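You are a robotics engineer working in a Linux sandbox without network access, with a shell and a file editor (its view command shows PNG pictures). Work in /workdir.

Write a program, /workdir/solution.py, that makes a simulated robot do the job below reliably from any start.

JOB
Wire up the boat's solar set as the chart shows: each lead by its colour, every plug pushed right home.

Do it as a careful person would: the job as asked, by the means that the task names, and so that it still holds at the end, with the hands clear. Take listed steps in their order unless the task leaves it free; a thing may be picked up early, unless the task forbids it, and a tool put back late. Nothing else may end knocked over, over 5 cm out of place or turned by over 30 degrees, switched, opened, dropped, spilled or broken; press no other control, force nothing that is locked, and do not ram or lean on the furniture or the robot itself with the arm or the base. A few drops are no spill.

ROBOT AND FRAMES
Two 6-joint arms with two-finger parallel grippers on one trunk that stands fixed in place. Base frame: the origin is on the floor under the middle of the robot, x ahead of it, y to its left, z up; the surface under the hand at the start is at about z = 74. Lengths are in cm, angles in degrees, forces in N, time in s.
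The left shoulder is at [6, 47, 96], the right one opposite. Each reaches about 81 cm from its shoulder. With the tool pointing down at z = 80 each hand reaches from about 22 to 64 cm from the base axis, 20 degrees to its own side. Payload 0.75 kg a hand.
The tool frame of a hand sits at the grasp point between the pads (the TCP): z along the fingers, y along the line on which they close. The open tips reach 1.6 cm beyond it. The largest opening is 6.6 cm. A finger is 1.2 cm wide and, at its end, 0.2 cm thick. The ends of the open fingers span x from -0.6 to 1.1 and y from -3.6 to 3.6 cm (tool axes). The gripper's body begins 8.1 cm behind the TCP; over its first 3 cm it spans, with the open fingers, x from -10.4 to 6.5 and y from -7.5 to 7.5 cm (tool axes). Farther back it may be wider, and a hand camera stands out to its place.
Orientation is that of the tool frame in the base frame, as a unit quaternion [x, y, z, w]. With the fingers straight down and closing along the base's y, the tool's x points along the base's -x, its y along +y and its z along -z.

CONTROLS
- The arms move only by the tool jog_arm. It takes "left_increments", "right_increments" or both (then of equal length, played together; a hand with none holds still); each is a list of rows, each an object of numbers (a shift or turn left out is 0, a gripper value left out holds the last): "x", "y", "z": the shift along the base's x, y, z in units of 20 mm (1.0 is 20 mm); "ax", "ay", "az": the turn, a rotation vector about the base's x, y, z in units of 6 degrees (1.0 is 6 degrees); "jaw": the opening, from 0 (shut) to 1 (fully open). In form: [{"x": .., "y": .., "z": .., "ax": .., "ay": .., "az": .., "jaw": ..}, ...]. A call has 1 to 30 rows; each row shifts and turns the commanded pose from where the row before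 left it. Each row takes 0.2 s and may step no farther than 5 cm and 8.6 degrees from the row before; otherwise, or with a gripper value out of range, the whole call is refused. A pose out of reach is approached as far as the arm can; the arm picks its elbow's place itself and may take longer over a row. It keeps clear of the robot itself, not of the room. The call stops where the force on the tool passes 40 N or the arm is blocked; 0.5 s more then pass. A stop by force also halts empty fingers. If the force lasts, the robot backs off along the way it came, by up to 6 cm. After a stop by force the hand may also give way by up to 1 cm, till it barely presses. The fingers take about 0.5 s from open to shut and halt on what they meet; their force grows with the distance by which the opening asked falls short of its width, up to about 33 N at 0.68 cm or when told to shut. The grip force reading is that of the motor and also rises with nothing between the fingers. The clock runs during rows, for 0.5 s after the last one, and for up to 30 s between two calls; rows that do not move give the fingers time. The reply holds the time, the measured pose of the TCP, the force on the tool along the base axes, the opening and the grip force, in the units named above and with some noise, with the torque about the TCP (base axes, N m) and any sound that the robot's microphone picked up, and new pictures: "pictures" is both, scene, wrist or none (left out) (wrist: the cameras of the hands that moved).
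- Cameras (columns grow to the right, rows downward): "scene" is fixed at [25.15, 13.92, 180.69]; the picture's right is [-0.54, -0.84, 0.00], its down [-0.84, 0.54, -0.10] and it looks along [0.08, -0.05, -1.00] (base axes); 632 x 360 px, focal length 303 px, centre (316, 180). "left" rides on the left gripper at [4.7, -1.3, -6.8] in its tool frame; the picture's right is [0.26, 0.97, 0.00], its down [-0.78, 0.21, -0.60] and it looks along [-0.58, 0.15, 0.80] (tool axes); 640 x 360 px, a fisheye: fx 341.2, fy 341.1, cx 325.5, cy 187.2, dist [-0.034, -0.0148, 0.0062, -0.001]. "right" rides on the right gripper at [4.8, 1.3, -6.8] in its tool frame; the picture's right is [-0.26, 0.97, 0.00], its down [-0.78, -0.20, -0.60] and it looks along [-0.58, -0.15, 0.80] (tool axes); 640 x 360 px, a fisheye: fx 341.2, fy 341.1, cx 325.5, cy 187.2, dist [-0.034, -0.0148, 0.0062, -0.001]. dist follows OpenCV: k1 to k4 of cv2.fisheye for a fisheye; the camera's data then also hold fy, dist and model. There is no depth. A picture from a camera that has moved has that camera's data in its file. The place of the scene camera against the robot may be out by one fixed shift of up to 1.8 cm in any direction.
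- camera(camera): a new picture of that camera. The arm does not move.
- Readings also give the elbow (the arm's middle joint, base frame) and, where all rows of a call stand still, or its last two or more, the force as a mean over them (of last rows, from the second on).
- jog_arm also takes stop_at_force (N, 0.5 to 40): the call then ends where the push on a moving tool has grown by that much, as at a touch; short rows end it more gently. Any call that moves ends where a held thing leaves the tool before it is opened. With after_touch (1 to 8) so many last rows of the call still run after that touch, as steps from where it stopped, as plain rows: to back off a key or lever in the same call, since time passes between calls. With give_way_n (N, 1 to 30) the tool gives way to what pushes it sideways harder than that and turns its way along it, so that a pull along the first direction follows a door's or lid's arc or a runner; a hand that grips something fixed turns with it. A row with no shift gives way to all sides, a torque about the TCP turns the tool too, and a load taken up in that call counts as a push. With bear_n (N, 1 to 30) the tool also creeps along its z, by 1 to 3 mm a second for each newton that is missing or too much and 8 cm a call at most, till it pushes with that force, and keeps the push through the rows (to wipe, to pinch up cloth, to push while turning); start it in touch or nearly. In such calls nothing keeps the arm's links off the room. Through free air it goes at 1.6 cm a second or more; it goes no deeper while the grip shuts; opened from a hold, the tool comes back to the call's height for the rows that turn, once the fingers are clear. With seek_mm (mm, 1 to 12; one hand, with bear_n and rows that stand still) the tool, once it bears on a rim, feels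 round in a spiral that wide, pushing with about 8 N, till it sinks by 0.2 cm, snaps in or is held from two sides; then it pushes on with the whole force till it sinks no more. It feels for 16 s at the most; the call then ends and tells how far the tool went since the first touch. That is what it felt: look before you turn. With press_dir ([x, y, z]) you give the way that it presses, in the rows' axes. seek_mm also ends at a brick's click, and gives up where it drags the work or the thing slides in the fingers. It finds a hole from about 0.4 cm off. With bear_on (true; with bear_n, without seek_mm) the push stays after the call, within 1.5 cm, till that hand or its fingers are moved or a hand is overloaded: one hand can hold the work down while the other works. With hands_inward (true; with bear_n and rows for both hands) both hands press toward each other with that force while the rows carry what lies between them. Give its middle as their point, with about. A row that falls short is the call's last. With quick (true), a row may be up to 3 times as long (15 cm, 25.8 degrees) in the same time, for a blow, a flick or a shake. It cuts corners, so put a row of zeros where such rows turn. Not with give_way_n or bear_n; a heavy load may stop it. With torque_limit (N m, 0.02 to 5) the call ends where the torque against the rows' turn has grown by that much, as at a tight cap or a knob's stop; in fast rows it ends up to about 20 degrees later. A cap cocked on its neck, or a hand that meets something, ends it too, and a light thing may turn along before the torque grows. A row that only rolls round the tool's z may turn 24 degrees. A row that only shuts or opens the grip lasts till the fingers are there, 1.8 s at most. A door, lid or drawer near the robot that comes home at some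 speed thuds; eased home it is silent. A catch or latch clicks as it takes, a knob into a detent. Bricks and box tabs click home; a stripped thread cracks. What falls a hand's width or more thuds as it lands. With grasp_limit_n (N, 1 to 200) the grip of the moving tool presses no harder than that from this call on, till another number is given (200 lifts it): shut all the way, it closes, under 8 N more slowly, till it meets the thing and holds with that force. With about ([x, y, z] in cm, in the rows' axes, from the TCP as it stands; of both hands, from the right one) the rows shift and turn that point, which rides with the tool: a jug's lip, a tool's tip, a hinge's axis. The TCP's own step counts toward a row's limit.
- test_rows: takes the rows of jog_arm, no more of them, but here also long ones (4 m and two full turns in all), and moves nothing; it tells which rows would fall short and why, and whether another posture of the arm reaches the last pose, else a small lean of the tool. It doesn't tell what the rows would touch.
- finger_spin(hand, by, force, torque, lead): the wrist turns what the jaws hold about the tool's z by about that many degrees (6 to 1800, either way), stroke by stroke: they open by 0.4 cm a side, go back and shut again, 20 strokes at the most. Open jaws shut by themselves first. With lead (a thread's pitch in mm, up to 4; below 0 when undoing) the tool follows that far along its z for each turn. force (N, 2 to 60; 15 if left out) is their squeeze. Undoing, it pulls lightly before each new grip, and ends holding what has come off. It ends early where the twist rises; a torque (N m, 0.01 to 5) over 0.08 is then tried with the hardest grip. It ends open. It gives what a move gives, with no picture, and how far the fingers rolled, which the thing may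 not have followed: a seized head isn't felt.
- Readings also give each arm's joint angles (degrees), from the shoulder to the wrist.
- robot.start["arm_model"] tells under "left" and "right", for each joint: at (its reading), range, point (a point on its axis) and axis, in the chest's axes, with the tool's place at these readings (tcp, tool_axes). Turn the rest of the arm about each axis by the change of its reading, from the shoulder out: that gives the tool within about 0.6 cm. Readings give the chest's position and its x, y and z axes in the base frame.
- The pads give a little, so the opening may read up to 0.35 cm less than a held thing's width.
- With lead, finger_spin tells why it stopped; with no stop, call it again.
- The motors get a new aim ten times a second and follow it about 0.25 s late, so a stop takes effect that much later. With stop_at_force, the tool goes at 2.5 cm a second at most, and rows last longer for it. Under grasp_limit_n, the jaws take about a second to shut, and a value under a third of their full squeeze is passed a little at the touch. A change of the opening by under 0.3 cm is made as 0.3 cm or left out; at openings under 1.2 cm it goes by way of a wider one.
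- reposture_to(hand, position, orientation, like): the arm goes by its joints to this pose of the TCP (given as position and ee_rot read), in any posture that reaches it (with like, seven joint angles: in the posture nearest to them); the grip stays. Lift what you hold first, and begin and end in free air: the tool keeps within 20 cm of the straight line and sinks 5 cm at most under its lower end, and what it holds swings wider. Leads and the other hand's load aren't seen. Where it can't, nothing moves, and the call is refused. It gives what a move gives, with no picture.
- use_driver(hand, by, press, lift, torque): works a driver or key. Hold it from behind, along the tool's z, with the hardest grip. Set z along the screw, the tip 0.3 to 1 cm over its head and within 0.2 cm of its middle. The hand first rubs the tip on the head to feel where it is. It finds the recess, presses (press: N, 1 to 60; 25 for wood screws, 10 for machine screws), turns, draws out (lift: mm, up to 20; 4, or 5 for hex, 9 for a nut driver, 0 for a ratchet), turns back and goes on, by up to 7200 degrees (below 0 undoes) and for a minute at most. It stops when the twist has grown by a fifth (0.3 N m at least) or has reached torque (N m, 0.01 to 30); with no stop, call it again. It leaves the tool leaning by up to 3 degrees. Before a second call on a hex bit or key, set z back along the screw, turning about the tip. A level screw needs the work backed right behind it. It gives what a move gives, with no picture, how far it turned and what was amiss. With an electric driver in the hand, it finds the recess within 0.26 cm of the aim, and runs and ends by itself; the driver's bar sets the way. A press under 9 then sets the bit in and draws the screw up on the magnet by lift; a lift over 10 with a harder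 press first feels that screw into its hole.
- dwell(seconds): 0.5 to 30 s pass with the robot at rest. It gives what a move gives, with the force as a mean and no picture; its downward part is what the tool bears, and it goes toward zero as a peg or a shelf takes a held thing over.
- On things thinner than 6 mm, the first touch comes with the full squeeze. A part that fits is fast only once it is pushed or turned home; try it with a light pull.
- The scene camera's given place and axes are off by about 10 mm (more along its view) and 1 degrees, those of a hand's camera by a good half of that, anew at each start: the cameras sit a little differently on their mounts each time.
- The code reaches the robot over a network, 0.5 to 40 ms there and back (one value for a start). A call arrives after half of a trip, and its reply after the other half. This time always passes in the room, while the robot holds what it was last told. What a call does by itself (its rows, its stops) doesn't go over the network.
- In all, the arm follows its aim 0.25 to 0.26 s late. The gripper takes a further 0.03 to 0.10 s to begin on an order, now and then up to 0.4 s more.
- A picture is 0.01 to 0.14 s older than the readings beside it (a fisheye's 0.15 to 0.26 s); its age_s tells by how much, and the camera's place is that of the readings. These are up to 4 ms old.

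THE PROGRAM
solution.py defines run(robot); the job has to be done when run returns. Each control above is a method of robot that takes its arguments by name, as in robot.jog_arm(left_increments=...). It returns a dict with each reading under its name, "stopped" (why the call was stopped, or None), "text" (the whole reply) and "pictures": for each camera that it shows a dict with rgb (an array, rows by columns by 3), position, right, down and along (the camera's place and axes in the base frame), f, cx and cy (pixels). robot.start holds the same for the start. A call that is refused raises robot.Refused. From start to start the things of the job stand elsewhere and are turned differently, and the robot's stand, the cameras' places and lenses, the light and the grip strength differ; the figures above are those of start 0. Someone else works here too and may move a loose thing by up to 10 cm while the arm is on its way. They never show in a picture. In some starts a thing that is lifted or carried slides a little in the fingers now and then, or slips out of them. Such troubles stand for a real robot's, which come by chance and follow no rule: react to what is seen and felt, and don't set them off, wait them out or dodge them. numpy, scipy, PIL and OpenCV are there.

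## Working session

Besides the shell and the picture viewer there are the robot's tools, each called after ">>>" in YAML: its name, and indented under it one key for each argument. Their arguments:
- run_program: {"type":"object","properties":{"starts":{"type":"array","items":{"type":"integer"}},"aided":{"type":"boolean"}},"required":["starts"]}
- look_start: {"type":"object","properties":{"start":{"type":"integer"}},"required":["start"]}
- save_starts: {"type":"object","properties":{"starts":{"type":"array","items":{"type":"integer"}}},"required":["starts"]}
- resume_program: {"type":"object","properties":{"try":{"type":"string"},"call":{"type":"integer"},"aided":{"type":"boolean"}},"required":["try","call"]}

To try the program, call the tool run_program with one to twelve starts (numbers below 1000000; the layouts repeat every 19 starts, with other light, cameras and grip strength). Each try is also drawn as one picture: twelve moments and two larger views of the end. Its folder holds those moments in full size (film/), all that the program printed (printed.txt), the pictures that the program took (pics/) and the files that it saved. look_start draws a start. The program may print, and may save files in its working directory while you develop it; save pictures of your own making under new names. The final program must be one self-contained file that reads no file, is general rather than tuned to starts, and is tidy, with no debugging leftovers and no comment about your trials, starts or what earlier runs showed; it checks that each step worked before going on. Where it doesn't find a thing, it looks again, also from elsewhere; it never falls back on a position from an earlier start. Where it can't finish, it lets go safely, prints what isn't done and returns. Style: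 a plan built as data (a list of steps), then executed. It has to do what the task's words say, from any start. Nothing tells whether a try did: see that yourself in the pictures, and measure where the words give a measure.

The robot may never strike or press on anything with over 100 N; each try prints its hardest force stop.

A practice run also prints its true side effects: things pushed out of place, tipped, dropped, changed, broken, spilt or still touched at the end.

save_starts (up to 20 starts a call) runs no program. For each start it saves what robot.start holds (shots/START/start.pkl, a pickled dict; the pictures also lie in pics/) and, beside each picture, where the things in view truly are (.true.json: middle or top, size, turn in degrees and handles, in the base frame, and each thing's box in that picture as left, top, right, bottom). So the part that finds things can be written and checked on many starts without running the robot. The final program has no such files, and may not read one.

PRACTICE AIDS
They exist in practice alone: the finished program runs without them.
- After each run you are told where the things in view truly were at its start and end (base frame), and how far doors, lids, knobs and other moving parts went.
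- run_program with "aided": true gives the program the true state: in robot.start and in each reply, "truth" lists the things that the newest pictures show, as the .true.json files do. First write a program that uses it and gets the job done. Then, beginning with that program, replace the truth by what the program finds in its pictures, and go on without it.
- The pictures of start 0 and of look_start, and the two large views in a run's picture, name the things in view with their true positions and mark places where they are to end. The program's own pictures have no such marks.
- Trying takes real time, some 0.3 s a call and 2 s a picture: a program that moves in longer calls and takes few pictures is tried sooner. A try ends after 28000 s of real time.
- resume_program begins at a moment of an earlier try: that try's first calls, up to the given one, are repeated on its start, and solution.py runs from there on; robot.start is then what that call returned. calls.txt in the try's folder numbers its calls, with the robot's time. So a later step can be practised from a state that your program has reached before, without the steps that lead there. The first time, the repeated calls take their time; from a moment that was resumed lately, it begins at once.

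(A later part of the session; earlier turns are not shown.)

```bash
cd /workdir && ls && ls dev && wc -l dev/main.py && cat solution.py && cat dev/build.py
```

```text
dev
pics
runs
shots
solution.py
start0
v
__pycache__
arm.py
ba.py
base.py
blk.py
build.py
cam.py
cols.py
dq.py
faces.py
fric.py
fric2.py
inject.py
j5.py
kin.py
main.py
mont.py
old
ortho.py
plugfit.py
pluggeo.py
pluggeo2.py
prof.py
replay.py
res.sh
rings0.py
sfm.py
show.py
side.py
stiff.py
stub.sh
summ.py
t_cal.py
t_det.py
t_det2.py
t_grip.py
t_held.py
t_held2.py
t_held3.py
t_held4.py
t_lie.py
t_plug.py
t_x.py
tips0.py
tips1.py
top.py
wrap.py
zoom.py
1122 dev/main.py
import sys; sys.path.insert(0,'/workdir/dev'); from wrap import run
import re
s=open('/workdir/dev/main.py').read()
s=s.replace('def note(*a):\n    pass\n\n\n','')
s=''.join(l for l in s.splitlines(True) if not re.match(r"\s*note\('",l))
assert 'note(' not in s
open('/workdir/solution.py','w').write(s)
```

```bash
cd /workdir && sed -n 1,420p dev/main.py
```

```text
"""Wire up the boat's solar set: five leads, ten plugs, each pushed in till it clicks.

Lengths are in cm. The rings printed round the sockets and the hands' own fingertips serve to
calibrate joints and hand cameras; all moves are planned in the frame that this gives.
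"""
from collections import namedtuple
from contextlib import suppress
from itertools import combinations, permutations, product

import cv2
import numpy as np
from scipy.optimize import least_squares
from scipy.spatial.transform import Rotation

# The sockets: how far left of the controller's middle, a light (1) or dark (-1) ring, the device's height.
Socket = namedtuple("Socket", "left shade height")
SOCKETS = {
    "solar panel OUT": Socket(30.25, 1, 7.3),
    "battery pack OUT": Socket(19.0, 1, 10.4),
    "controller PANEL": Socket(8.3, -1, 7.8),
    "controller BATTERY": Socket(2.8, -1, 7.8),
    "controller LOAD A": Socket(-2.8, -1, 7.8),
    "controller LOAD B": Socket(-8.3, -1, 7.8),
    "aerator POWER": Socket(-17.0, -1, 7.8),
    "fish finder POWER": Socket(-26.0, 1, 7.8),
    "fish finder SONAR": Socket(-31.6, 1, 7.8),
    "transducer SIGNAL": Socket(-41.7, 1, 7.8),
}

# The leads: the chart's two sockets, the pin's length, and the tint against the table
# (log red over green, log yellow over blue).
Lead = namedtuple("Lead", "sockets pin tint")
LEADS = {
    "yellow": Lead(("solar panel OUT", "controller PANEL"), 1.0, (0.13, 1.25)),
    "red": Lead(("battery pack OUT", "controller BATTERY"), 1.0, (1.05, 0.5)),
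    "green": Lead(("controller LOAD A", "aerator POWER"), 1.0, (-0.6, 0.1)),
    "blue": Lead(("controller LOAD B", "fish finder POWER"), 1.0, (-0.4, -0.95)),
    "grey": Lead(("fish finder SONAR", "transducer SIGNAL"), 3.0, (-0.07, -0.19)),
}
COLOUR_OF = {name: colour for colour, lead in LEADS.items() for name in lead.sockets}
PARTNER = {one: other for lead in LEADS.values() for one, other in permutations(lead.sockets)}

TABLE = 74.0
SOCKET_LEVEL = TABLE + 4.48
CABLE_REACH = 25.0                     # how far a plug may lie from the socket of its other end
RING = 0.96                            # radius of the ring round a socket
BODY = np.array([1.49, 0.74, 0.74])    # half sizes of a plug's body; its pin points along x
BODY_ROUNDING = 0.27
RESTING = TABLE + BODY[2]              # height of the middle of a plug that lies on the table
FINGERTIP = np.array([1.0, 0.0, 1.6])  # rear corner of a finger's end, tool frame
FINGER_FRONT = np.linspace([0, 0, 1.6], [-2.55, 0, -4.4], 25)    # its front edge, which flares
HAND_SIDE = np.linspace([-10.4, 7.5, -7.5], [4, 7.5, -7.5], 25)  # lower edge of the gripper's body
PITCH = 25.0                           # the fingers lean forward: more reach, and the socket in view
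PITCHES = (PITCH, 18, 11)              # the leans that serve to push a plug in
FULL_OPENING = 6.6
NARROWEST, WIDEST = 1.15, 1.65         # the opening with a plug held squarely
EMPTY = 0.2                            # below this the fingers hold nothing
EASY_POSTURE = np.radians([0, 10, 90, 0, 60, 0])
SLACK = np.radians([0.28, 0.68, 0.45, 0.05, 0.05, 0.05])    # lag of each joint by its friction
STIFFNESS = np.degrees([1.5, 4.6, 3.6, 1.0, 2.5, 0.3])      # N m per radian
# Likely errors of an arm: six joint zeros, then its camera's shift and turn on the mount.
ERROR_SPREAD = np.r_[np.radians([1, 1, 1, 3, 3, 3]), [0.6] * 3, np.radians([0.7] * 3)]
# Where a hand looks for the devices from: x, y to its own side, z and pitch.
LOOKOUTS = ((31, 37, 94, 12), (29, 23, 94, 10), (30, 8, 94, 12),
            (30, 2, 94, 25), (38, 16, 92, 25), (38, 30, 92, 25), (28, 44, 96, 30))
TRIES = 9
UP = np.array([0.0, 0.0, 1.0])

Pose = namedtuple("Pose", "p R")


class Trouble(Exception):
    """A step has not worked out."""


# ---------------------------------------------------------------- geometry

def turn(vector):
    vector = np.asarray(vector, float)
    return Rotation.from_rotvec(vector.reshape(-1, 3)).as_matrix().reshape(vector.shape + (3,))


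def turn_vector(matrix):
    return Rotation.from_matrix(matrix).as_rotvec()


def angle_between(first, second):
    return np.degrees(np.linalg.norm(turn_vector(first @ second.T)))


def unit(vectors):
    return vectors / np.linalg.norm(vectors, axis=-1, keepdims=True)


def compose(outer, inner):
    return Pose(outer.p + outer.R @ inner.p, outer.R @ inner.R)


def inverse(pose):
    return Pose(-pose.R.T @ pose.p, pose.R.T)


def shifted(pose, shift):
    return Pose(pose.p + shift, pose.R)


def rolled(pose, roll):
    return Pose(pose.p, pose.R @ turn([np.radians(roll), 0, 0]))


def distance(first, second):
    return np.linalg.norm(first.p - second.p)


def level(heading):
    return turn(np.radians(heading) * UP)


def heading_of(pose):
    return np.degrees(np.arctan2(pose.R[1, 0], pose.R[0, 0]))


def tool_axes(heading, pitch):
    """Fingers down, leaning forward by pitch, closing across the heading."""
    return level(heading) @ turn([0, np.radians(180 - pitch), 0])


# ---------------------------------------------------------------- arms

class Chain:
    """Kinematics of one arm."""
    JOINTS = [0, 1, 3, 4, 5, 6]

    def __init__(self, start, side):
        model = start["arm_model"][side]
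        origin, axes = np.array(start["chest position"]), np.array(start["chest axes"])
        self.zero = np.radians(model["at"])[self.JOINTS]
        self.limits = np.radians(model["range"])[self.JOINTS]
        self.points = np.array(model["point"])[self.JOINTS] @ axes + origin
        self.axes = unit(np.array(model["axis"])[self.JOINTS] @ axes)
        self.tool = Pose(np.array(model["tcp"]) @ axes + origin,
                         Rotation.from_matrix((np.array(model["tool_axes"]) @ axes).T).as_matrix())

    def links(self, q):
        """Shift and turn of each link, for one posture or for rows of them."""
        p, R = np.zeros(3), np.eye(3)
        for point, step in zip(self.points, np.moveaxis(turn(self.axes * (q - self.zero)[..., None]), -3, 0)):
            p, R = p + R @ point - R @ step @ point, R @ step
            yield Pose(p, R)

    def pose(self, q):
        *_, last = self.links(q)
        return compose(last, self.tool)

    def jacobian(self, q):
        links = list(self.links(q))
        tcp = compose(links[-1], self.tool).p
        axes = np.array([link.R @ axis for link, axis in zip(links, self.axes)])
        points = np.array([link.p + link.R @ point for link, point in zip(links, self.points)])
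        return np.vstack([np.cross(axes, tcp - points).T, axes.T])

    def solve(self, goal, q):
        weight = np.repeat([1.0, 20.0], 3)
        for _ in range(40):
            now = self.pose(q)
            miss = weight * np.r_[goal.p - now.p, turn_vector(goal.R @ now.R.T)]
            if np.abs(miss).max() < 1e-3:
                break
            J = weight[:, None] * self.jacobian(q)
            q = q + np.clip(np.linalg.solve(J.T @ J + 0.1 * np.eye(6), J.T @ miss), -0.3, 0.3)
        return q


class Arm:
    """One arm with its camera. Commands make up for the joints' errors, friction and sag."""

    def __init__(self, robot, side):
        self.robot, self.side = robot, side
        self.sign = 1 if side == "left" else -1
        self.chain = Chain(robot.start, side)
        self.errors = np.zeros(12)
        self.lag, self.sag = np.zeros(6), np.zeros(6)
        self.read(robot.start)
        self.aim = self.q.copy()
        picture = robot.start["pictures"].get(side) or robot.camera(camera=side)["pictures"][side]
        self.lens = Lens(picture)
        axes = Rotation.from_matrix(np.array([picture[k] for k in ("right", "down", "along")]).T)
        self.mount = compose(inverse(self.chain.pose(self.q)), Pose(np.array(picture["position"]), axes.as_matrix()))
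        self.fingertips = None

    def read(self, reply):
        self.reply = reply
        position, rotation, angles, self.opening = (
            reply[f"{self.side}_{name}"] for name in ("position", "ee_rot", "joint angles", "opening"))
        self.q = self.chain.solve(Pose(np.array(position), Rotation.from_quat(rotation).as_matrix()),
                                  np.radians(angles)[Chain.JOINTS])

    @property
    def pose(self):
        return self.chain.pose(self.q + self.errors[:6])

    def posture(self, pose, near):
        return self.chain.solve(pose, near + self.errors[:6]) - self.errors[:6]

    def camera_in_tool(self, errors):
        return Pose(self.mount.p + errors[6:9], turn(errors[9:]) @ self.mount.R)

    def camera(self, q, errors):
        return compose(self.chain.pose(q + errors[:6]), self.camera_in_tool(errors))

    def strain(self, pose):
        """0 for an easy pose; it grows near the end of the reach, a straight wrist or a joint's stop."""
        wrist = compose(inverse(self.chain.tool), Pose(self.chain.points[4], np.eye(3)))
        stretch = np.linalg.norm(compose(pose, wrist).p - self.chain.points[1])
        if stretch > 59:
            return 3 * (stretch - 54.5)
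        q = self.posture(pose, EASY_POSTURE)
        bend = np.degrees(q[4]) * np.cos(q[3])
        room = np.degrees(np.minimum(q - self.chain.limits[:, 0], self.chain.limits[:, 1] - q)).min()
        return max(stretch - 54.5, 0) + max(17 - bend, 0) / 2.5 + max(10 - room, 0)

    def jog(self, rows):
        try:
            self.read(self.robot.jog_arm(**{f"{self.side}_increments": rows}))
        except self.robot.Refused as refusal:
            return f"the move is refused ({refusal})"
        return "a pose is out of reach" if "out of reach" in self.reply["text"] else self.reply["stopped"]

    def send(self, aims, opening=None):
        """Command these joint aims in turn; tell why the arm stopped short, if it did."""
        rows, last = [], self.chain.pose(self.aim)
        for aim in aims:
            pose = self.chain.pose(aim)
            step = np.r_[(pose.p - last.p) / 2, np.degrees(turn_vector(pose.R @ last.R.T)) / 6]
            parts = int(max(np.linalg.norm(step[:3]) / 2.2, np.linalg.norm(step[3:]) / 1.3)) + 1
            row = dict(zip(("x", "y", "z", "ax", "ay", "az"), map(float, step / parts)))
            if opening is not None:
                row["jaw"] = float(opening / FULL_OPENING)
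            rows += [row] * parts
            last = pose
        self.aim = aims[-1]
        for first in range(0, len(rows), 30):
            stopped = self.jog(rows[first:first + 30])
            if stopped:
                self.aim, self.lag = self.q.copy(), np.zeros(6)
                return stopped
        return None

    def move(self, *poses, step=3.0, rest=0, opening=None):
        """Go through the poses in straight lines, step cm to a row, and rest for so many rows."""
        aims, q, last = [], self.q, self.pose
        for pose in poses:
            shift, swing = pose.p - last.p, turn_vector(pose.R @ last.R.T)
            count = int(max(np.linalg.norm(shift) / step, np.degrees(np.linalg.norm(swing)) / 6)) + 1
            for share in np.arange(1, count + 1) / count:
                after = self.posture(Pose(last.p + share * shift, turn(share * swing) @ last.R), q)
                self.lag = np.where(np.abs(after - q) > np.radians(0.03), np.sign(after - q) * SLACK, self.lag)
                q = after
                aims.append(q + self.lag + self.sag)
            last = pose
        stopped = self.send(aims + aims[-1:] * rest, opening)
        if stopped:
            raise Trouble(stopped)
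        self.sag = self.aim - self.q - self.lag

    def press(self, pose, point, direction, force):
        """Aim at the pose, and beyond it by as much as the joints yield to a push at the point;
        tell whether something snapped."""
        q = self.posture(pose, self.q)
        J = self.chain.jacobian(q + self.errors[:6])
        self.lag = np.sign(np.linalg.solve(J, np.r_[direction, 0, 0, 0])) * SLACK
        load = np.r_[direction, np.cross(pose.R @ point, direction)] * force / 100
        self.send([q + self.lag + self.sag + J.T @ load / STIFFNESS] * 2)
        return "snap" in self.reply["text"]

    def set_opening(self, opening):
        self.send([self.aim] * 4, opening)

    def look(self):
        return View(self, self.robot.camera(camera=self.side)["pictures"][self.side]["rgb"])


# ---------------------------------------------------------------- pictures

class Lens:
    """A fisheye."""

    def __init__(self, picture):
        self.focus = np.array([picture["f"], picture["fy"]])
        self.centre = np.array([picture["cx"], picture["cy"]])
        self.bending = [*picture["dist"][::-1], 1.0]

    def pixels(self, points):
        radius = np.hypot(points[..., 0], points[..., 1]) + 1e-9
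        angle = np.minimum(np.arctan2(radius, points[..., 2]), 1.5)
        scale = angle * np.polyval(self.bending, angle ** 2) / radius
        return points[..., :2] * scale[..., None] * self.focus + self.centre

    def rays(self, pixels):
        flat = (pixels - self.centre) / self.focus
        angle = radius = np.linalg.norm(flat, axis=-1, keepdims=True) + 1e-9
        for _ in range(8):
            angle = radius / np.polyval(self.bending, angle ** 2)
        return np.concatenate([flat * np.sin(angle) / radius, np.cos(angle)], -1)


def sample(image, pixels, outside=np.nan):
    grid = pixels.reshape(len(pixels), -1, 2).astype(np.float32)
    values = cv2.remap(image, grid, None, cv2.INTER_LINEAR, borderValue=(outside,) * 3)
    return values.reshape(pixels.shape[:-1] + image.shape[2:])


def peaks(score, least, apart):
    """Columns and rows of the local maxima, the best first."""
    rows, columns = np.nonzero((score >= cv2.dilate(score, np.ones((apart, apart)))) & (score > least))
    return np.c_[columns, rows][np.argsort(-score[rows, columns])]


class View:
    """A hand camera's picture with the posture that it was taken in."""

    def __init__(self, arm, rgb):
        self.arm, self.lens, self.q = arm, arm.lens, arm.q
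        self.rgb = np.asarray(rgb, np.float32)
        self.light = np.log(self.rgb[..., :2].mean(2) + 15)

    def likeness(self, colour):
        """For each pixel, from 0 to 1, how much it looks like this lead."""
        red, green, blue = cv2.split(self.rgb)
        green = np.where(green > 248, np.maximum(green, 1.2 * blue), green)    # overexposed table
        red = np.where(red > 248, np.maximum(red, 1.13 * green), red)
        r, g, b = np.log([red + 8, green + 8, blue + 8])
        tint = cv2.GaussianBlur(np.dstack([r - g, (r + g) / 2 - b]), (0, 0), 0.7)
        bright = np.max([red, green, blue], 0)
        floor = np.s_[:len(bright) // 3]    # the camera hangs upside down
        table = np.percentile(bright[floor], 70)
        tint -= np.median(tint[floor][bright[floor] > 0.7 * table], 0)
        wanted = np.array(LEADS[colour].tint)
        along = tint @ wanted / (wanted @ wanted)
        across = np.abs(tint @ [wanted[1], -wanted[0]]) / (wanted @ wanted)
        match = np.clip(np.minimum(along - 0.7 * across - 0.15, 2.6 - along) / 0.45, 0, 1)
        darkest = 0.22 if colour == "grey" else 0.1    # shadows and the fingers are tinted grey too
        return np.float32(match * np.clip((bright / table - darkest) / 0.12, 0, 1))

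    @property
    def camera(self):
        return self.arm.camera(self.q, self.arm.errors)

    def pixels(self, points):
        camera = self.camera
        return self.lens.pixels((points - camera.p) @ camera.R)

    def on_plane(self, pixels, point, normal):
        camera = self.camera
        rays = self.lens.rays(pixels) @ camera.R.T
        return camera.p + rays * ((point - camera.p) @ normal / (rays @ normal))[..., None]


def find_rings(view, face, width, height, shade, least):
    """Pixels of socket rings within so much of the face's origin, in its y-z plane."""
    scale = 12
    across, up = np.meshgrid(*(np.arange(-int(scale * (h + 1.2)), int(scale * (h + 1.2)) + 1) / scale
                               for h in (width, height)))
    points = face.p + across[..., None] * face.R[:, 1] + up[..., None] * face.R[:, 2]
    patch = cv2.GaussianBlur(sample(view.light, view.pixels(points)), (5, 5), 0.8)
    slopes = np.nan_to_num(np.gradient(patch))
    slopes /= np.hypot(*slopes) + 0.012
    offsets = np.mgrid[-14:15, -14:15] / scale
    radius = np.hypot(*offsets) + 1e-9
    rim = np.exp(-((radius - RING) / 0.08) ** 2)
    score = sum(cv2.filter2D(slope, -1, -shade * offset / radius * rim / rim.sum(), borderType=cv2.BORDER_CONSTANT)
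                for slope, offset in zip(slopes, offsets))
    found = (fit_ring(view, Pose(points[row, column], face.R), shade) for column, row in peaks(score, least, 25))
    return [pixel for pixel in found if pixel is not None]


def fit_ring(view, guess, shade):
    """The pixel of a ring's centre, from the part of its rim that shows; None for no ring."""
    angles = np.linspace(0, 2 * np.pi, 48, endpoint=False)
    spokes = np.cos(angles)[:, None] * guess.R[:, 1] + np.sin(angles)[:, None] * guess.R[:, 2]
    radii = RING + np.linspace(-0.3, 0.3, 31)
    profiles = sample(view.rgb[..., :2].mean(2), view.pixels(guess.p + radii[:, None] * spokes[:, None]))
    drop = np.nan_to_num(shade * (profiles[:, :-4] - profiles[:, 4:]))
    near = np.abs(np.arange(drop.shape[1]) - drop.argmax(1)[:, None]) <= 5
    weights = np.maximum(drop - 0.6 * drop.max(1, keepdims=True), 0) * near + 1e-9
    rim = weights @ radii[2:-2] / weights.sum(1)
    terms = np.c_[np.cos(angles), np.sin(angles), np.ones(48)]
    clear = drop.max(1) > max(0.3 * np.percentile(drop.max(1), 70), 3)
    circle = np.array([0, 0, RING])
    for tolerance in (0.2, 0.1, 0.06, 0.04, 0.03, 0.03):
        trust = clear / (1 + ((rim - terms @ circle) / tolerance) ** 2) ** 2
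        circle = np.linalg.solve(terms.T * trust @ terms + 0.01 * np.eye(3), terms.T * trust @ rim + [0, 0, 0.01 * RING])
    if np.mean(clear & (np.abs(rim - terms @ circle) < 0.05)) < 0.55 or abs(circle[2] - RING) > 0.12:
        return None
    return view.pixels(guess.p + guess.R[:, 1:] @ circle[:2])


def outline(plug, eye):
    """Points and outward normals of a plug body's outline, seen from the eye."""
    eye = (eye - plug.p) @ plug.R
    core = BODY - BODY_ROUNDING
    points, normals = [], []
    for along, sides in ((0, [1, 2]), (1, [0, 2]), (2, [0, 1])):
        for signs in ((-1, -1), (-1, 1), (1, -1), (1, 1)):
            if np.sum(signs * eye[sides] > BODY[sides]) == 1:
                edge = np.zeros((7 if along else 14, 3))
                edge[:, along] = np.linspace(-core[along], core[along], len(edge))
                edge[:, sides] = signs * core[sides]
                normal = unit(np.cross(np.eye(3)[along], edge - eye))
                normal *= np.sign(normal[:, sides] @ signs)[:, None]
                points.append(edge + BODY_ROUNDING * normal)
                normals.append(normal)
    points, normals = np.vstack(points), np.vstack(normals)
    tail = np.outer(np.linspace(-BODY[0], -4, 12), [1, 0, 0])
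    clear = np.linalg.norm(np.cross(unit(points - eye)[:, None], tail - eye), axis=2).min(1) > 0.45
    return plug.p + points[clear] @ plug.R.T, normals[clear] @ plug.R.T


def fit_plug(view, likeness, guess, spread):
    """Lay a plug's outline on the picture, from a guess that is good to the spread (cm and degrees
```

```bash
cd /workdir && sed -n 420,800p dev/main.py
```

```text
    """Lay a plug's outline on the picture, from a guess that is good to the spread (cm and degrees
    along the plug's axes). Gives its pose and the share of the outline that the picture bears out."""
    camera, plug = view.camera, guess
    scale = view.lens.focus[0] / np.linalg.norm(guess.p - camera.p)
    firmness = np.diag(np.r_[spread[:3], np.radians(spread[3:])] ** -2.0)
    for reach in np.maximum(scale * np.array([0.4, 0.4, 0.3, 0.2, 0.15, 0.1, 0.1]), 3):
        points, normals = outline(plug, camera.p)
        pixels = view.pixels(points)
        outward = unit(view.pixels(points + 0.01 * normals) - pixels)
        steps = np.arange(-reach - 1, reach + 1.1, 0.5)
        lines = pixels[:, None] + steps[:, None] * outward[:, None]
        like, shades = sample(likeness, lines), sample(view.rgb, lines)
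        drop = np.nan_to_num(like[:, :-4] - like[:, 4:])
        near = np.abs(np.arange(drop.shape[1]) - drop.argmax(1)[:, None]) <= 3
        change = np.nan_to_num(((shades[:, :-4] - shades[:, 4:]) ** 2).sum(2)) * near
        weights = np.maximum(change - 0.4 * change.max(1, keepdims=True), 0) + 1e-9
        off = weights @ steps[2:-2] / weights.sum(1)
        clear = drop.max(1) > 0.2
        trust = clear / (1 + (off / (reach / 4)) ** 2)
        J = scale * np.c_[normals @ guess.R, np.cross(points - plug.p, normals) @ guess.R]
        back = np.r_[(guess.p - plug.p) @ guess.R, turn_vector(guess.R @ plug.R.T) @ guess.R]
        step = np.linalg.solve(J.T * trust @ J + firmness, J.T * trust @ off + firmness @ back)
        plug = Pose(plug.p + guess.R @ step[:3], turn(guess.R @ step[3:]) @ plug.R)
    return plug, np.mean(clear & (np.abs(off) < max(1.2, 0.05 * scale)))


def best_fit(view, likeness, *tiers):
    """The best fit from tiers of guesses, each with its spread and a handicap for its looseness."""
    best, most = None, -1
    for guesses, spread, handicap in tiers:
        for guess in guesses if most < 1 - handicap else ():
            plug, support = fit_plug(view, likeness, guess, spread)
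            if support - handicap > most:
                best, most = plug, support - handicap
    return best, most


def fit_lying(view, likeness, guess, doubt):
    """A plug on the table: flat as a rule, but its cable may hold it raised or rolled."""
    ray = (view.camera.p - guess.p) / (view.camera.p - guess.p)[2]
    flat = [shifted(guess, ahead * doubt * guess.R[:, 0]) for ahead in (0, 0.7, -0.7)]
    askew = [rolled(shifted(guess, rise * ray), roll) for rise, roll in product((0.3, 1.3), (0, -25, 25))]
    return best_fit(view, likeness,
                    (flat, [doubt, doubt, 0.05, 1, 1, 5 + 10 * doubt], 0),
                    (askew, [doubt, doubt, 0.5, 15, 8, 15], 0.25))


def fit_held(view, colour, held):
    """Where the plug sits between the fingers now, in the tool's frame; it may have slid or tipped."""
    before = compose(view.arm.pose, held)
    slid = [shifted(before, before.R @ [slide, 0, -drop]) for slide, drop in product((0, -0.5, 0.5), (0, 0.4))]
    tipped = [Pose(plug.p, plug.R @ turn([0, np.radians(tip), 0])) for plug, tip in product(slid, (0, 12, -12))]
    plug, support = best_fit(view, view.likeness(colour),
                             ([before], [0.1, 0.04, 0.05, 0.5, 0.5, 0.5], 0),
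                             (slid, [0.4, 0.04, 0.3, 0.5, 1, 0.5], 0.05),
                             (tipped, [0.4, 0.04, 0.3, 0.5, 6, 0.5], 0.13))
    note('held', view.arm, view, colour, plug, support)
    if support < 0.35:
        raise Trouble("the plug is not to be made out between the fingers")
    return compose(inverse(view.arm.pose), plug)


def distinct(fits):
    """The best fit of each plug, the surest first."""
    kept = []
    for plug, support in sorted(fits, key=lambda fit: -fit[1]):
        if all(distance(plug, other) > 1.7 for other, _ in kept):
            kept.append((plug, support))
    return kept


def find_plugs(view, colour, row):
    """The plugs of this colour that lie on the table, each with its support in the picture."""
    likeness, scale = view.likeness(colour), 8
    ground = np.dstack(np.meshgrid(np.arange(0, 45, 1 / scale), np.arange(-35, 35, 1 / scale), 0.0))
    ground += np.r_[view.camera.p[:2], RESTING]
    footprint = np.nan_to_num(np.min([sample(likeness, view.pixels(ground + height * UP)) for height in (-0.5, 0.5)], 0))
    footprint[(row.gap(ground) < 0.3) | (np.abs(ground[..., 1]) > 64)] = 0
    cells = np.dstack(np.meshgrid(*[np.arange(-22, 23) / scale] * 2))
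    headings, scores = np.arange(-90, 90, 10), []
    for heading in headings:
        beyond = (np.abs(cells @ level(heading)[:2, :2]) - BODY[:2]).max(2)
        inside, around = beyond < -0.1, (beyond > 0.2) & (beyond < 0.7)
        scores.append(cv2.filter2D(footprint, -1, inside / inside.sum() - around / around.sum()))

    def shown(points):
        return np.nan_to_num(sample(likeness, view.pixels(points)), nan=0.5) * (row.gap(points) > 2.5)
    plugs = []
    for column, line in peaks(np.max(scores, 0), 0.4, 2 * scale + 1)[:4]:
        heading = headings[np.argmax([score[line, column] for score in scores])]
        plug, support = fit_lying(view, likeness, Pose(ground[line, column], level(heading)), 1.0)
        fan = np.array([level(a)[:, 0] for a in heading_of(plug) + np.arange(-40, 41, 1.5)])
        fan = (LEADS[colour].pin + np.arange(2.4, 5, 0.3))[:, None, None] * fan
        cable = [shown(plug.p - 0.45 * UP + way * fan).max(1).mean() for way in (1, -1)]
        if cable[0] > cable[1] + 0.8 * plug.R[0, 0]:
            plug = Pose(plug.p, plug.R @ level(180))
        sleeve = shown(plug.p - np.outer(np.linspace(1.9, 2.7, 5), plug.R[:, 0]))
        note('found', plug, support, sleeve.mean(), cable)
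        if support > 0.5 and sleeve.mean() > 0.4:
            plugs.append((plug, support))
    return distinct(plugs)


def find_fingertips(views):
    """Pixels of the two open fingers' rear corners: the fingers alone stay dark in all views."""
    arm = views[0].arm
    image = cv2.GaussianBlur(np.max([view.rgb.max(2) for view in views], 0), (0, 0), 0.7)
    corners = []
    for side in (-1, 1):
        edge = FINGERTIP + [[0, side * FULL_OPENING / 2, 0], [0, side * (FULL_OPENING / 2 + 1), -1]]
        tip, behind = arm.lens.pixels((edge - arm.mount.p) @ arm.mount.R)
        left, top = np.maximum(tip - 65, 0).astype(int)
        window = image[top:top + 130, left:left + 130]
        dark, bright = np.percentile(window, [2, 75])
        _, labels, stats, _ = cv2.connectedComponentsWithStats(np.uint8(window < 0.7 * dark + 0.3 * bright))
        finger = np.argwhere(labels == 1 + stats[1:, cv2.CC_STAT_AREA].argmax())[:, ::-1] + [left, top]
        corner = np.float32([[finger[(finger @ (tip - behind)).argmax()]]])
        corners.append(cv2.cornerSubPix(image, corner, (6, 6), (1, 1), (3, 30, 0.01))[0, 0])
    return np.array(corners)


# ---------------------------------------------------------------- calibration

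class Row:
    """The devices' common front, fitted together with the arms' errors to all rings seen."""

    def __init__(self, arms):
        self.arms = arms
        self.place = None    # x, y and heading of the controller's front
        self.sightings = {arm: [] for arm in arms}

    def socket(self, name, place=None):
        """A socket's mouth, with x pointing into it."""
        x, y, heading = self.place if place is None else place
        axes = level(heading)
        return Pose(np.array([x, y, SOCKET_LEVEL]) + SOCKETS[name].left * axes[:, 1], axes)

    def gap(self, points):
        """How far in front of the devices these points are."""
        face = self.socket("controller BATTERY")
        return (face.p - points) @ face.R[:, 0]

    def clearance(self, tool, edges):
        """How near these edges of a hand come to the front of any device that stands as high as they."""
        points, axes = tool.p + edges @ tool.R.T, level(self.place[2])
        lefts, _, heights = np.array(list(SOCKETS.values())).T
        beside = np.abs(((points[:, :2] - self.place[:2]) @ axes[:2, 1])[:, None] - lefts) < 5.5
        return self.gap(points[points[:, 2] < TABLE + (heights * beside).max(1)]).min(initial=np.inf)

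    def recognise(self, views):
        """Search one arm's views for the pattern of the sockets, wherever the row may stand."""
        rings = []
        for view in views:
            for shade in (1, -1):
                pixels = []
                for ahead in np.arange(12.0, 42.0, 3.0):
                    face = Pose(np.r_[view.camera.p[:2] + [ahead, 0], SOCKET_LEVEL], np.eye(3))
                    for pixel in find_rings(view, face, 30, 3.5, shade, 0.55):
                        if all(np.linalg.norm(pixel - other) > 5 for other in pixels):
                            pixels.append(pixel)
                rings += [(view, shade, pixel) for pixel in pixels]
        if not rings:
            return False
        spots = np.array([view.on_plane(pixel, SOCKET_LEVEL * UP, UP)[:2] for view, _, pixel in rings])
        offsets, shades, _ = np.array(list(SOCKETS.values())).T
        alike = np.array([shade for _, shade, _ in rings])[:, None] == shades
        best = (0,)
        for heading in np.arange(-20, 21, 2.0):
            axes = level(heading)[:2, :2]
            origins = (spots @ axes)[:, None] - offsets[:, None] * [0, 1]
            for origin in origins[alike]:
                match = alike * np.maximum(1 - (((origins - origin) / [3.5, 2.5]) ** 2).sum(2), 0)
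                if match.max(1).sum() > best[0]:
                    best = (match.max(1).sum(), match, np.r_[axes @ origin, heading])
        _, match, place = best
        named = [(view.q, list(SOCKETS)[row.argmax()], pixel) for (view, _, pixel), row in zip(rings, match) if row.any()]
        if len({SOCKETS[name].shade for _, name, _ in named}) < 2 or len({name for _, name, _ in named}) < 4:
            return False
        self.place = place if self.place is None else self.place
        self.sightings[views[0].arm] = named
        self.adjust()
        return True

    def observe(self, view, names):
        """Look for these sockets' rings where they should be, and learn from those found."""
        found = {}
        for name in names:
            socket = self.socket(name)
            if unit(socket.p - view.camera.p) @ socket.R[:, 0] > 0.45:
                for pixel in find_rings(view, socket, 0.8, 0.8, SOCKETS[name].shade, 0.4)[:1]:
                    found[name] = pixel
                    self.sightings[view.arm].append((view.q, name, pixel))
        if found:
            self.adjust()
        return found

    def misses(self, arm, errors, place):
        """What this arm's rings and fingertips are off by, in units of their likely error."""
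        misses = [errors / ERROR_SPREAD]
        if arm.fingertips is not None:
            camera = arm.camera_in_tool(errors)
            tips = FINGERTIP + np.outer([-0.5, 0.5], [0, FULL_OPENING, 0])
            misses.append((arm.lens.pixels((tips - camera.p) @ camera.R) - arm.fingertips).ravel() / 0.5)
        if self.sightings[arm]:
            postures, names, pixels = zip(*self.sightings[arm])
            cameras = arm.camera(np.array(postures), errors)
            mouths = {name: self.socket(name, place).p for name in set(names)}
            points = np.einsum("ni,nij->nj", [mouths[name] for name in names] - cameras.p, cameras.R)
            spread = np.hypot(0.5, 20 / np.linalg.norm(points, axis=1, keepdims=True))
            off = (arm.lens.pixels(points) - pixels) / spread
            misses.append((off / (1 + (off ** 2).sum(1, keepdims=True) / 9) ** 0.3).ravel())
        return np.concatenate(misses)

    def adjust(self):
        def misses(values):
            return np.concatenate([self.misses(arm, errors, values[:3])
                                   for arm, errors in zip(self.arms, values[3:].reshape(-1, 12))])
        guess = np.concatenate([self.place] + [arm.errors for arm in self.arms])
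        values = least_squares(misses, guess, x_scale=np.r_[1, 1, 1, ERROR_SPREAD, ERROR_SPREAD], ftol=1e-4).x
        self.place = values[:3]
        for arm, errors in zip(self.arms, values[3:].reshape(-1, 12)):
            arm.errors = errors


# ---------------------------------------------------------------- grips

# The arm, how far its fingers lean forward and sideways, and where they take hold against the usual place.
Grip = namedtuple("Grip", "arm pitch roll offset")
USUAL = (0.0, 0.0, 0.0)
# To shift a plug that is hard to get at, the fingers also take it higher up, by its nose or by its sleeve.
OFFSETS = (USUAL, (0.0, 0.0, 0.35), (0.9, 0.0, 0.35), (-2.5, 0.0, 0.0))


def holding(pitch):
    """A plug's pose in the tool's frame when it is gripped as meant."""
    axes = tool_axes(0, pitch)
    corner = [np.interp(pitch, [11, PITCH], [-0.75, -0.25]), 0, -0.54]
    return inverse(Pose(corner - axes @ FINGERTIP, axes))


def grasp_pose(plug, grip):
    """The tool round a plug that lies on the table, its fingertips just clear of the top."""
    axes = level(heading_of(plug))
    lowest = RESTING + 0.9 * np.sin(np.radians(abs(grip.roll)))
    middle = np.r_[plug.p[:2], max(plug.p[2] - 0.25, lowest)]
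    return compose(rolled(Pose(middle + axes @ grip.offset, axes), grip.roll), inverse(holding(grip.pitch)))


def drawn_back(tool, along, backward=0.0):
    """The tool drawn back along its fingers, and backward on the level."""
    return shifted(tool, -along * tool.R[:, 2] - backward * unit(np.cross(tool.R[:, 1], UP)))


def home_pose(socket, roll, held):
    """The tool when the plug that it holds is right home, rolled about its pin by so much."""
    return compose(rolled(shifted(socket, -BODY[0] * socket.R[:, 0]), roll), inverse(held))


def hand_edges(opening):
    """The fingers' outer front edges, which flare sideways as they do forward, and the body's sides."""
    fingers = FINGER_FRONT + np.outer(opening / 2 + 0.2 - FINGER_FRONT[:, 0], [0, 1, 0])
    edges = np.vstack([fingers, HAND_SIDE])
    return np.vstack([edges, edges * [1, -1, 1]])


def closeness(points, plug):
    """1 where one of the points is right over the plug, falling to 0 as all are well aside."""
    return np.exp(-((np.reshape(points, (-1, 3)) - plug.p)[:, :2] ** 2).sum(1) / 9).max(initial=0)


def cheapest(options):
    """Of tuples that begin with a cost, the rest of the cheapest."""
    return min(options, key=lambda option: option[0])[1:]


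# ---------------------------------------------------------------- the job

class Job:
    def __init__(self, robot):
        self.arms = [Arm(robot, "left"), Arm(robot, "right")]
        self.row = Row(self.arms)
        self.loose = {colour: [] for colour in LEADS}    # plugs last seen on the table
        self.last_place = {}                             # where a plug of each colour last was
        self.tried = {name: [] for name in SOCKETS}      # grips tried on each socket's plug
        self.filled = set()
        self.working = self.arms[0]
        self.carrying = None                             # the socket whose plug is in the hand, and the grip

    # -------- getting about

    def park(self, arm):
        here = arm.pose
        arm.move(shifted(here, max(90 - here.p[2], 0) * UP),
                 Pose(np.array([32, arm.sign * 44, 98]), tool_axes(0, 10)), step=4, opening=FULL_OPENING)

    def use(self, arm):
        if self.working is not arm:
            self.park(self.working)
        self.working = arm

    def travel(self, arm, goal, **how):
        """Over the cables and the plugs in their sockets to a pose, and come to rest there."""
        self.use(arm)
        here = arm.pose
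        if np.linalg.norm((goal.p - here.p)[:2]) > 4:
            height = max(83.5, min(here.p[2], goal.p[2]))
            arm.move(*(shifted(pose, max(height - pose.p[2], 0) * UP) for pose in (here, goal)), **how)
        arm.move(goal, rest=2, **how)

    def before_row(self, gap, left, height):
        """The place so far in front of the devices and to the left of the controller's middle."""
        axes = level(self.row.place[2])
        return Pose(np.r_[self.row.place[:2], height] + axes @ [-gap, left, 0], axes)

    def viewpoint(self, grasp):
        """Where the open hand stands to look at a plug before it comes down on it."""
        tool = drawn_back(grasp, 6.5, 2.5)
        cramped = max(1 - self.row.clearance(tool, hand_edges(FULL_OPENING)), 0)
        return shifted(tool, -cramped * level(self.row.place[2])[:, 0])

    def look(self, arm):
        view = arm.look()
        rings = self.row.observe(view, [name for name in SOCKETS if name not in self.filled])
        return view, rings

    # -------- finding things

    def survey(self):
        """Find the row of sockets and the plugs, calibrating each arm on the way."""
        self.park(self.arms[1])
        for arm in self.arms:
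            self.use(arm)
            views = self.find_row(arm)
            for view in views:
                self.row.observe(view, SOCKETS)
            for offset, heading in ((11, -15), (29, 10)):
                spot = self.before_row(14, arm.sign * offset - 3, 85)
                self.travel(arm, Pose(spot.p, tool_axes(arm.sign * heading, PITCH)))
                views.append(self.look(arm)[0])
            for colour in LEADS:
                self.remember(colour, [one for view in views for one in find_plugs(view, colour, self.row)])

    def find_row(self, arm):
        """Look along the table from on high till the sockets are recognised; gives the views."""
        self.park(arm)
        views = []
        for x, y, z, pitch in LOOKOUTS:
            arm.move(Pose(np.array([x, arm.sign * y, z]), tool_axes(0, pitch)), rest=3)
            views.append(arm.look())
            if len(views) >= 3:
                arm.fingertips = find_fingertips(views)
                if self.row.recognise(views):
                    return views
        raise Trouble("the sockets are not to be seen")

    def still_loose(self, colour):
        return len(set(LEADS[colour].sockets) - self.filled)

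    def remember(self, colour, found):
        """Keep the likeliest of the plugs found and remembered; tell whether all of them are sure."""
        kept = distinct(found + [(plug, 0.65) for plug in self.loose[colour]])[:self.still_loose(colour)]
        self.loose[colour] = [plug for plug, _ in kept]
        return sum(support > 0.7 for _, support in kept) == self.still_loose(colour)

    def forget(self, colour, plug):
        self.loose[colour] = [other for other in self.loose[colour] if distance(other, plug) > 2]
        self.last_place[colour] = plug.p

    def search(self, name):
        """Sweep the table for the loose plugs of this socket's lead, the likeliest places first."""
        colour, found = COLOUR_OF[name], []
        around = self.last_place.get(colour, self.before_row(9, SOCKETS[name].left, RESTING).p)
        spots = [self.before_row(gap, left, 90).p for left in np.arange(-52, 50, 11.0) for gap in (15, 26)]
        spots.sort(key=lambda spot: np.linalg.norm(spot + [9, 0, 0] - around))
        for spot in [spot for spot in spots if abs(spot[1]) < 58][:12]:
            arm = self.arms[0] if spot[1] > 0 else self.arms[1]
            self.travel(arm, Pose(spot, tool_axes(0, 10)), opening=FULL_OPENING)
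            found += find_plugs(self.look(arm)[0], colour, self.row)
            self.loose[colour] = []
            note('search', arm, spot, len(found))
            if self.remember(colour, found):
```

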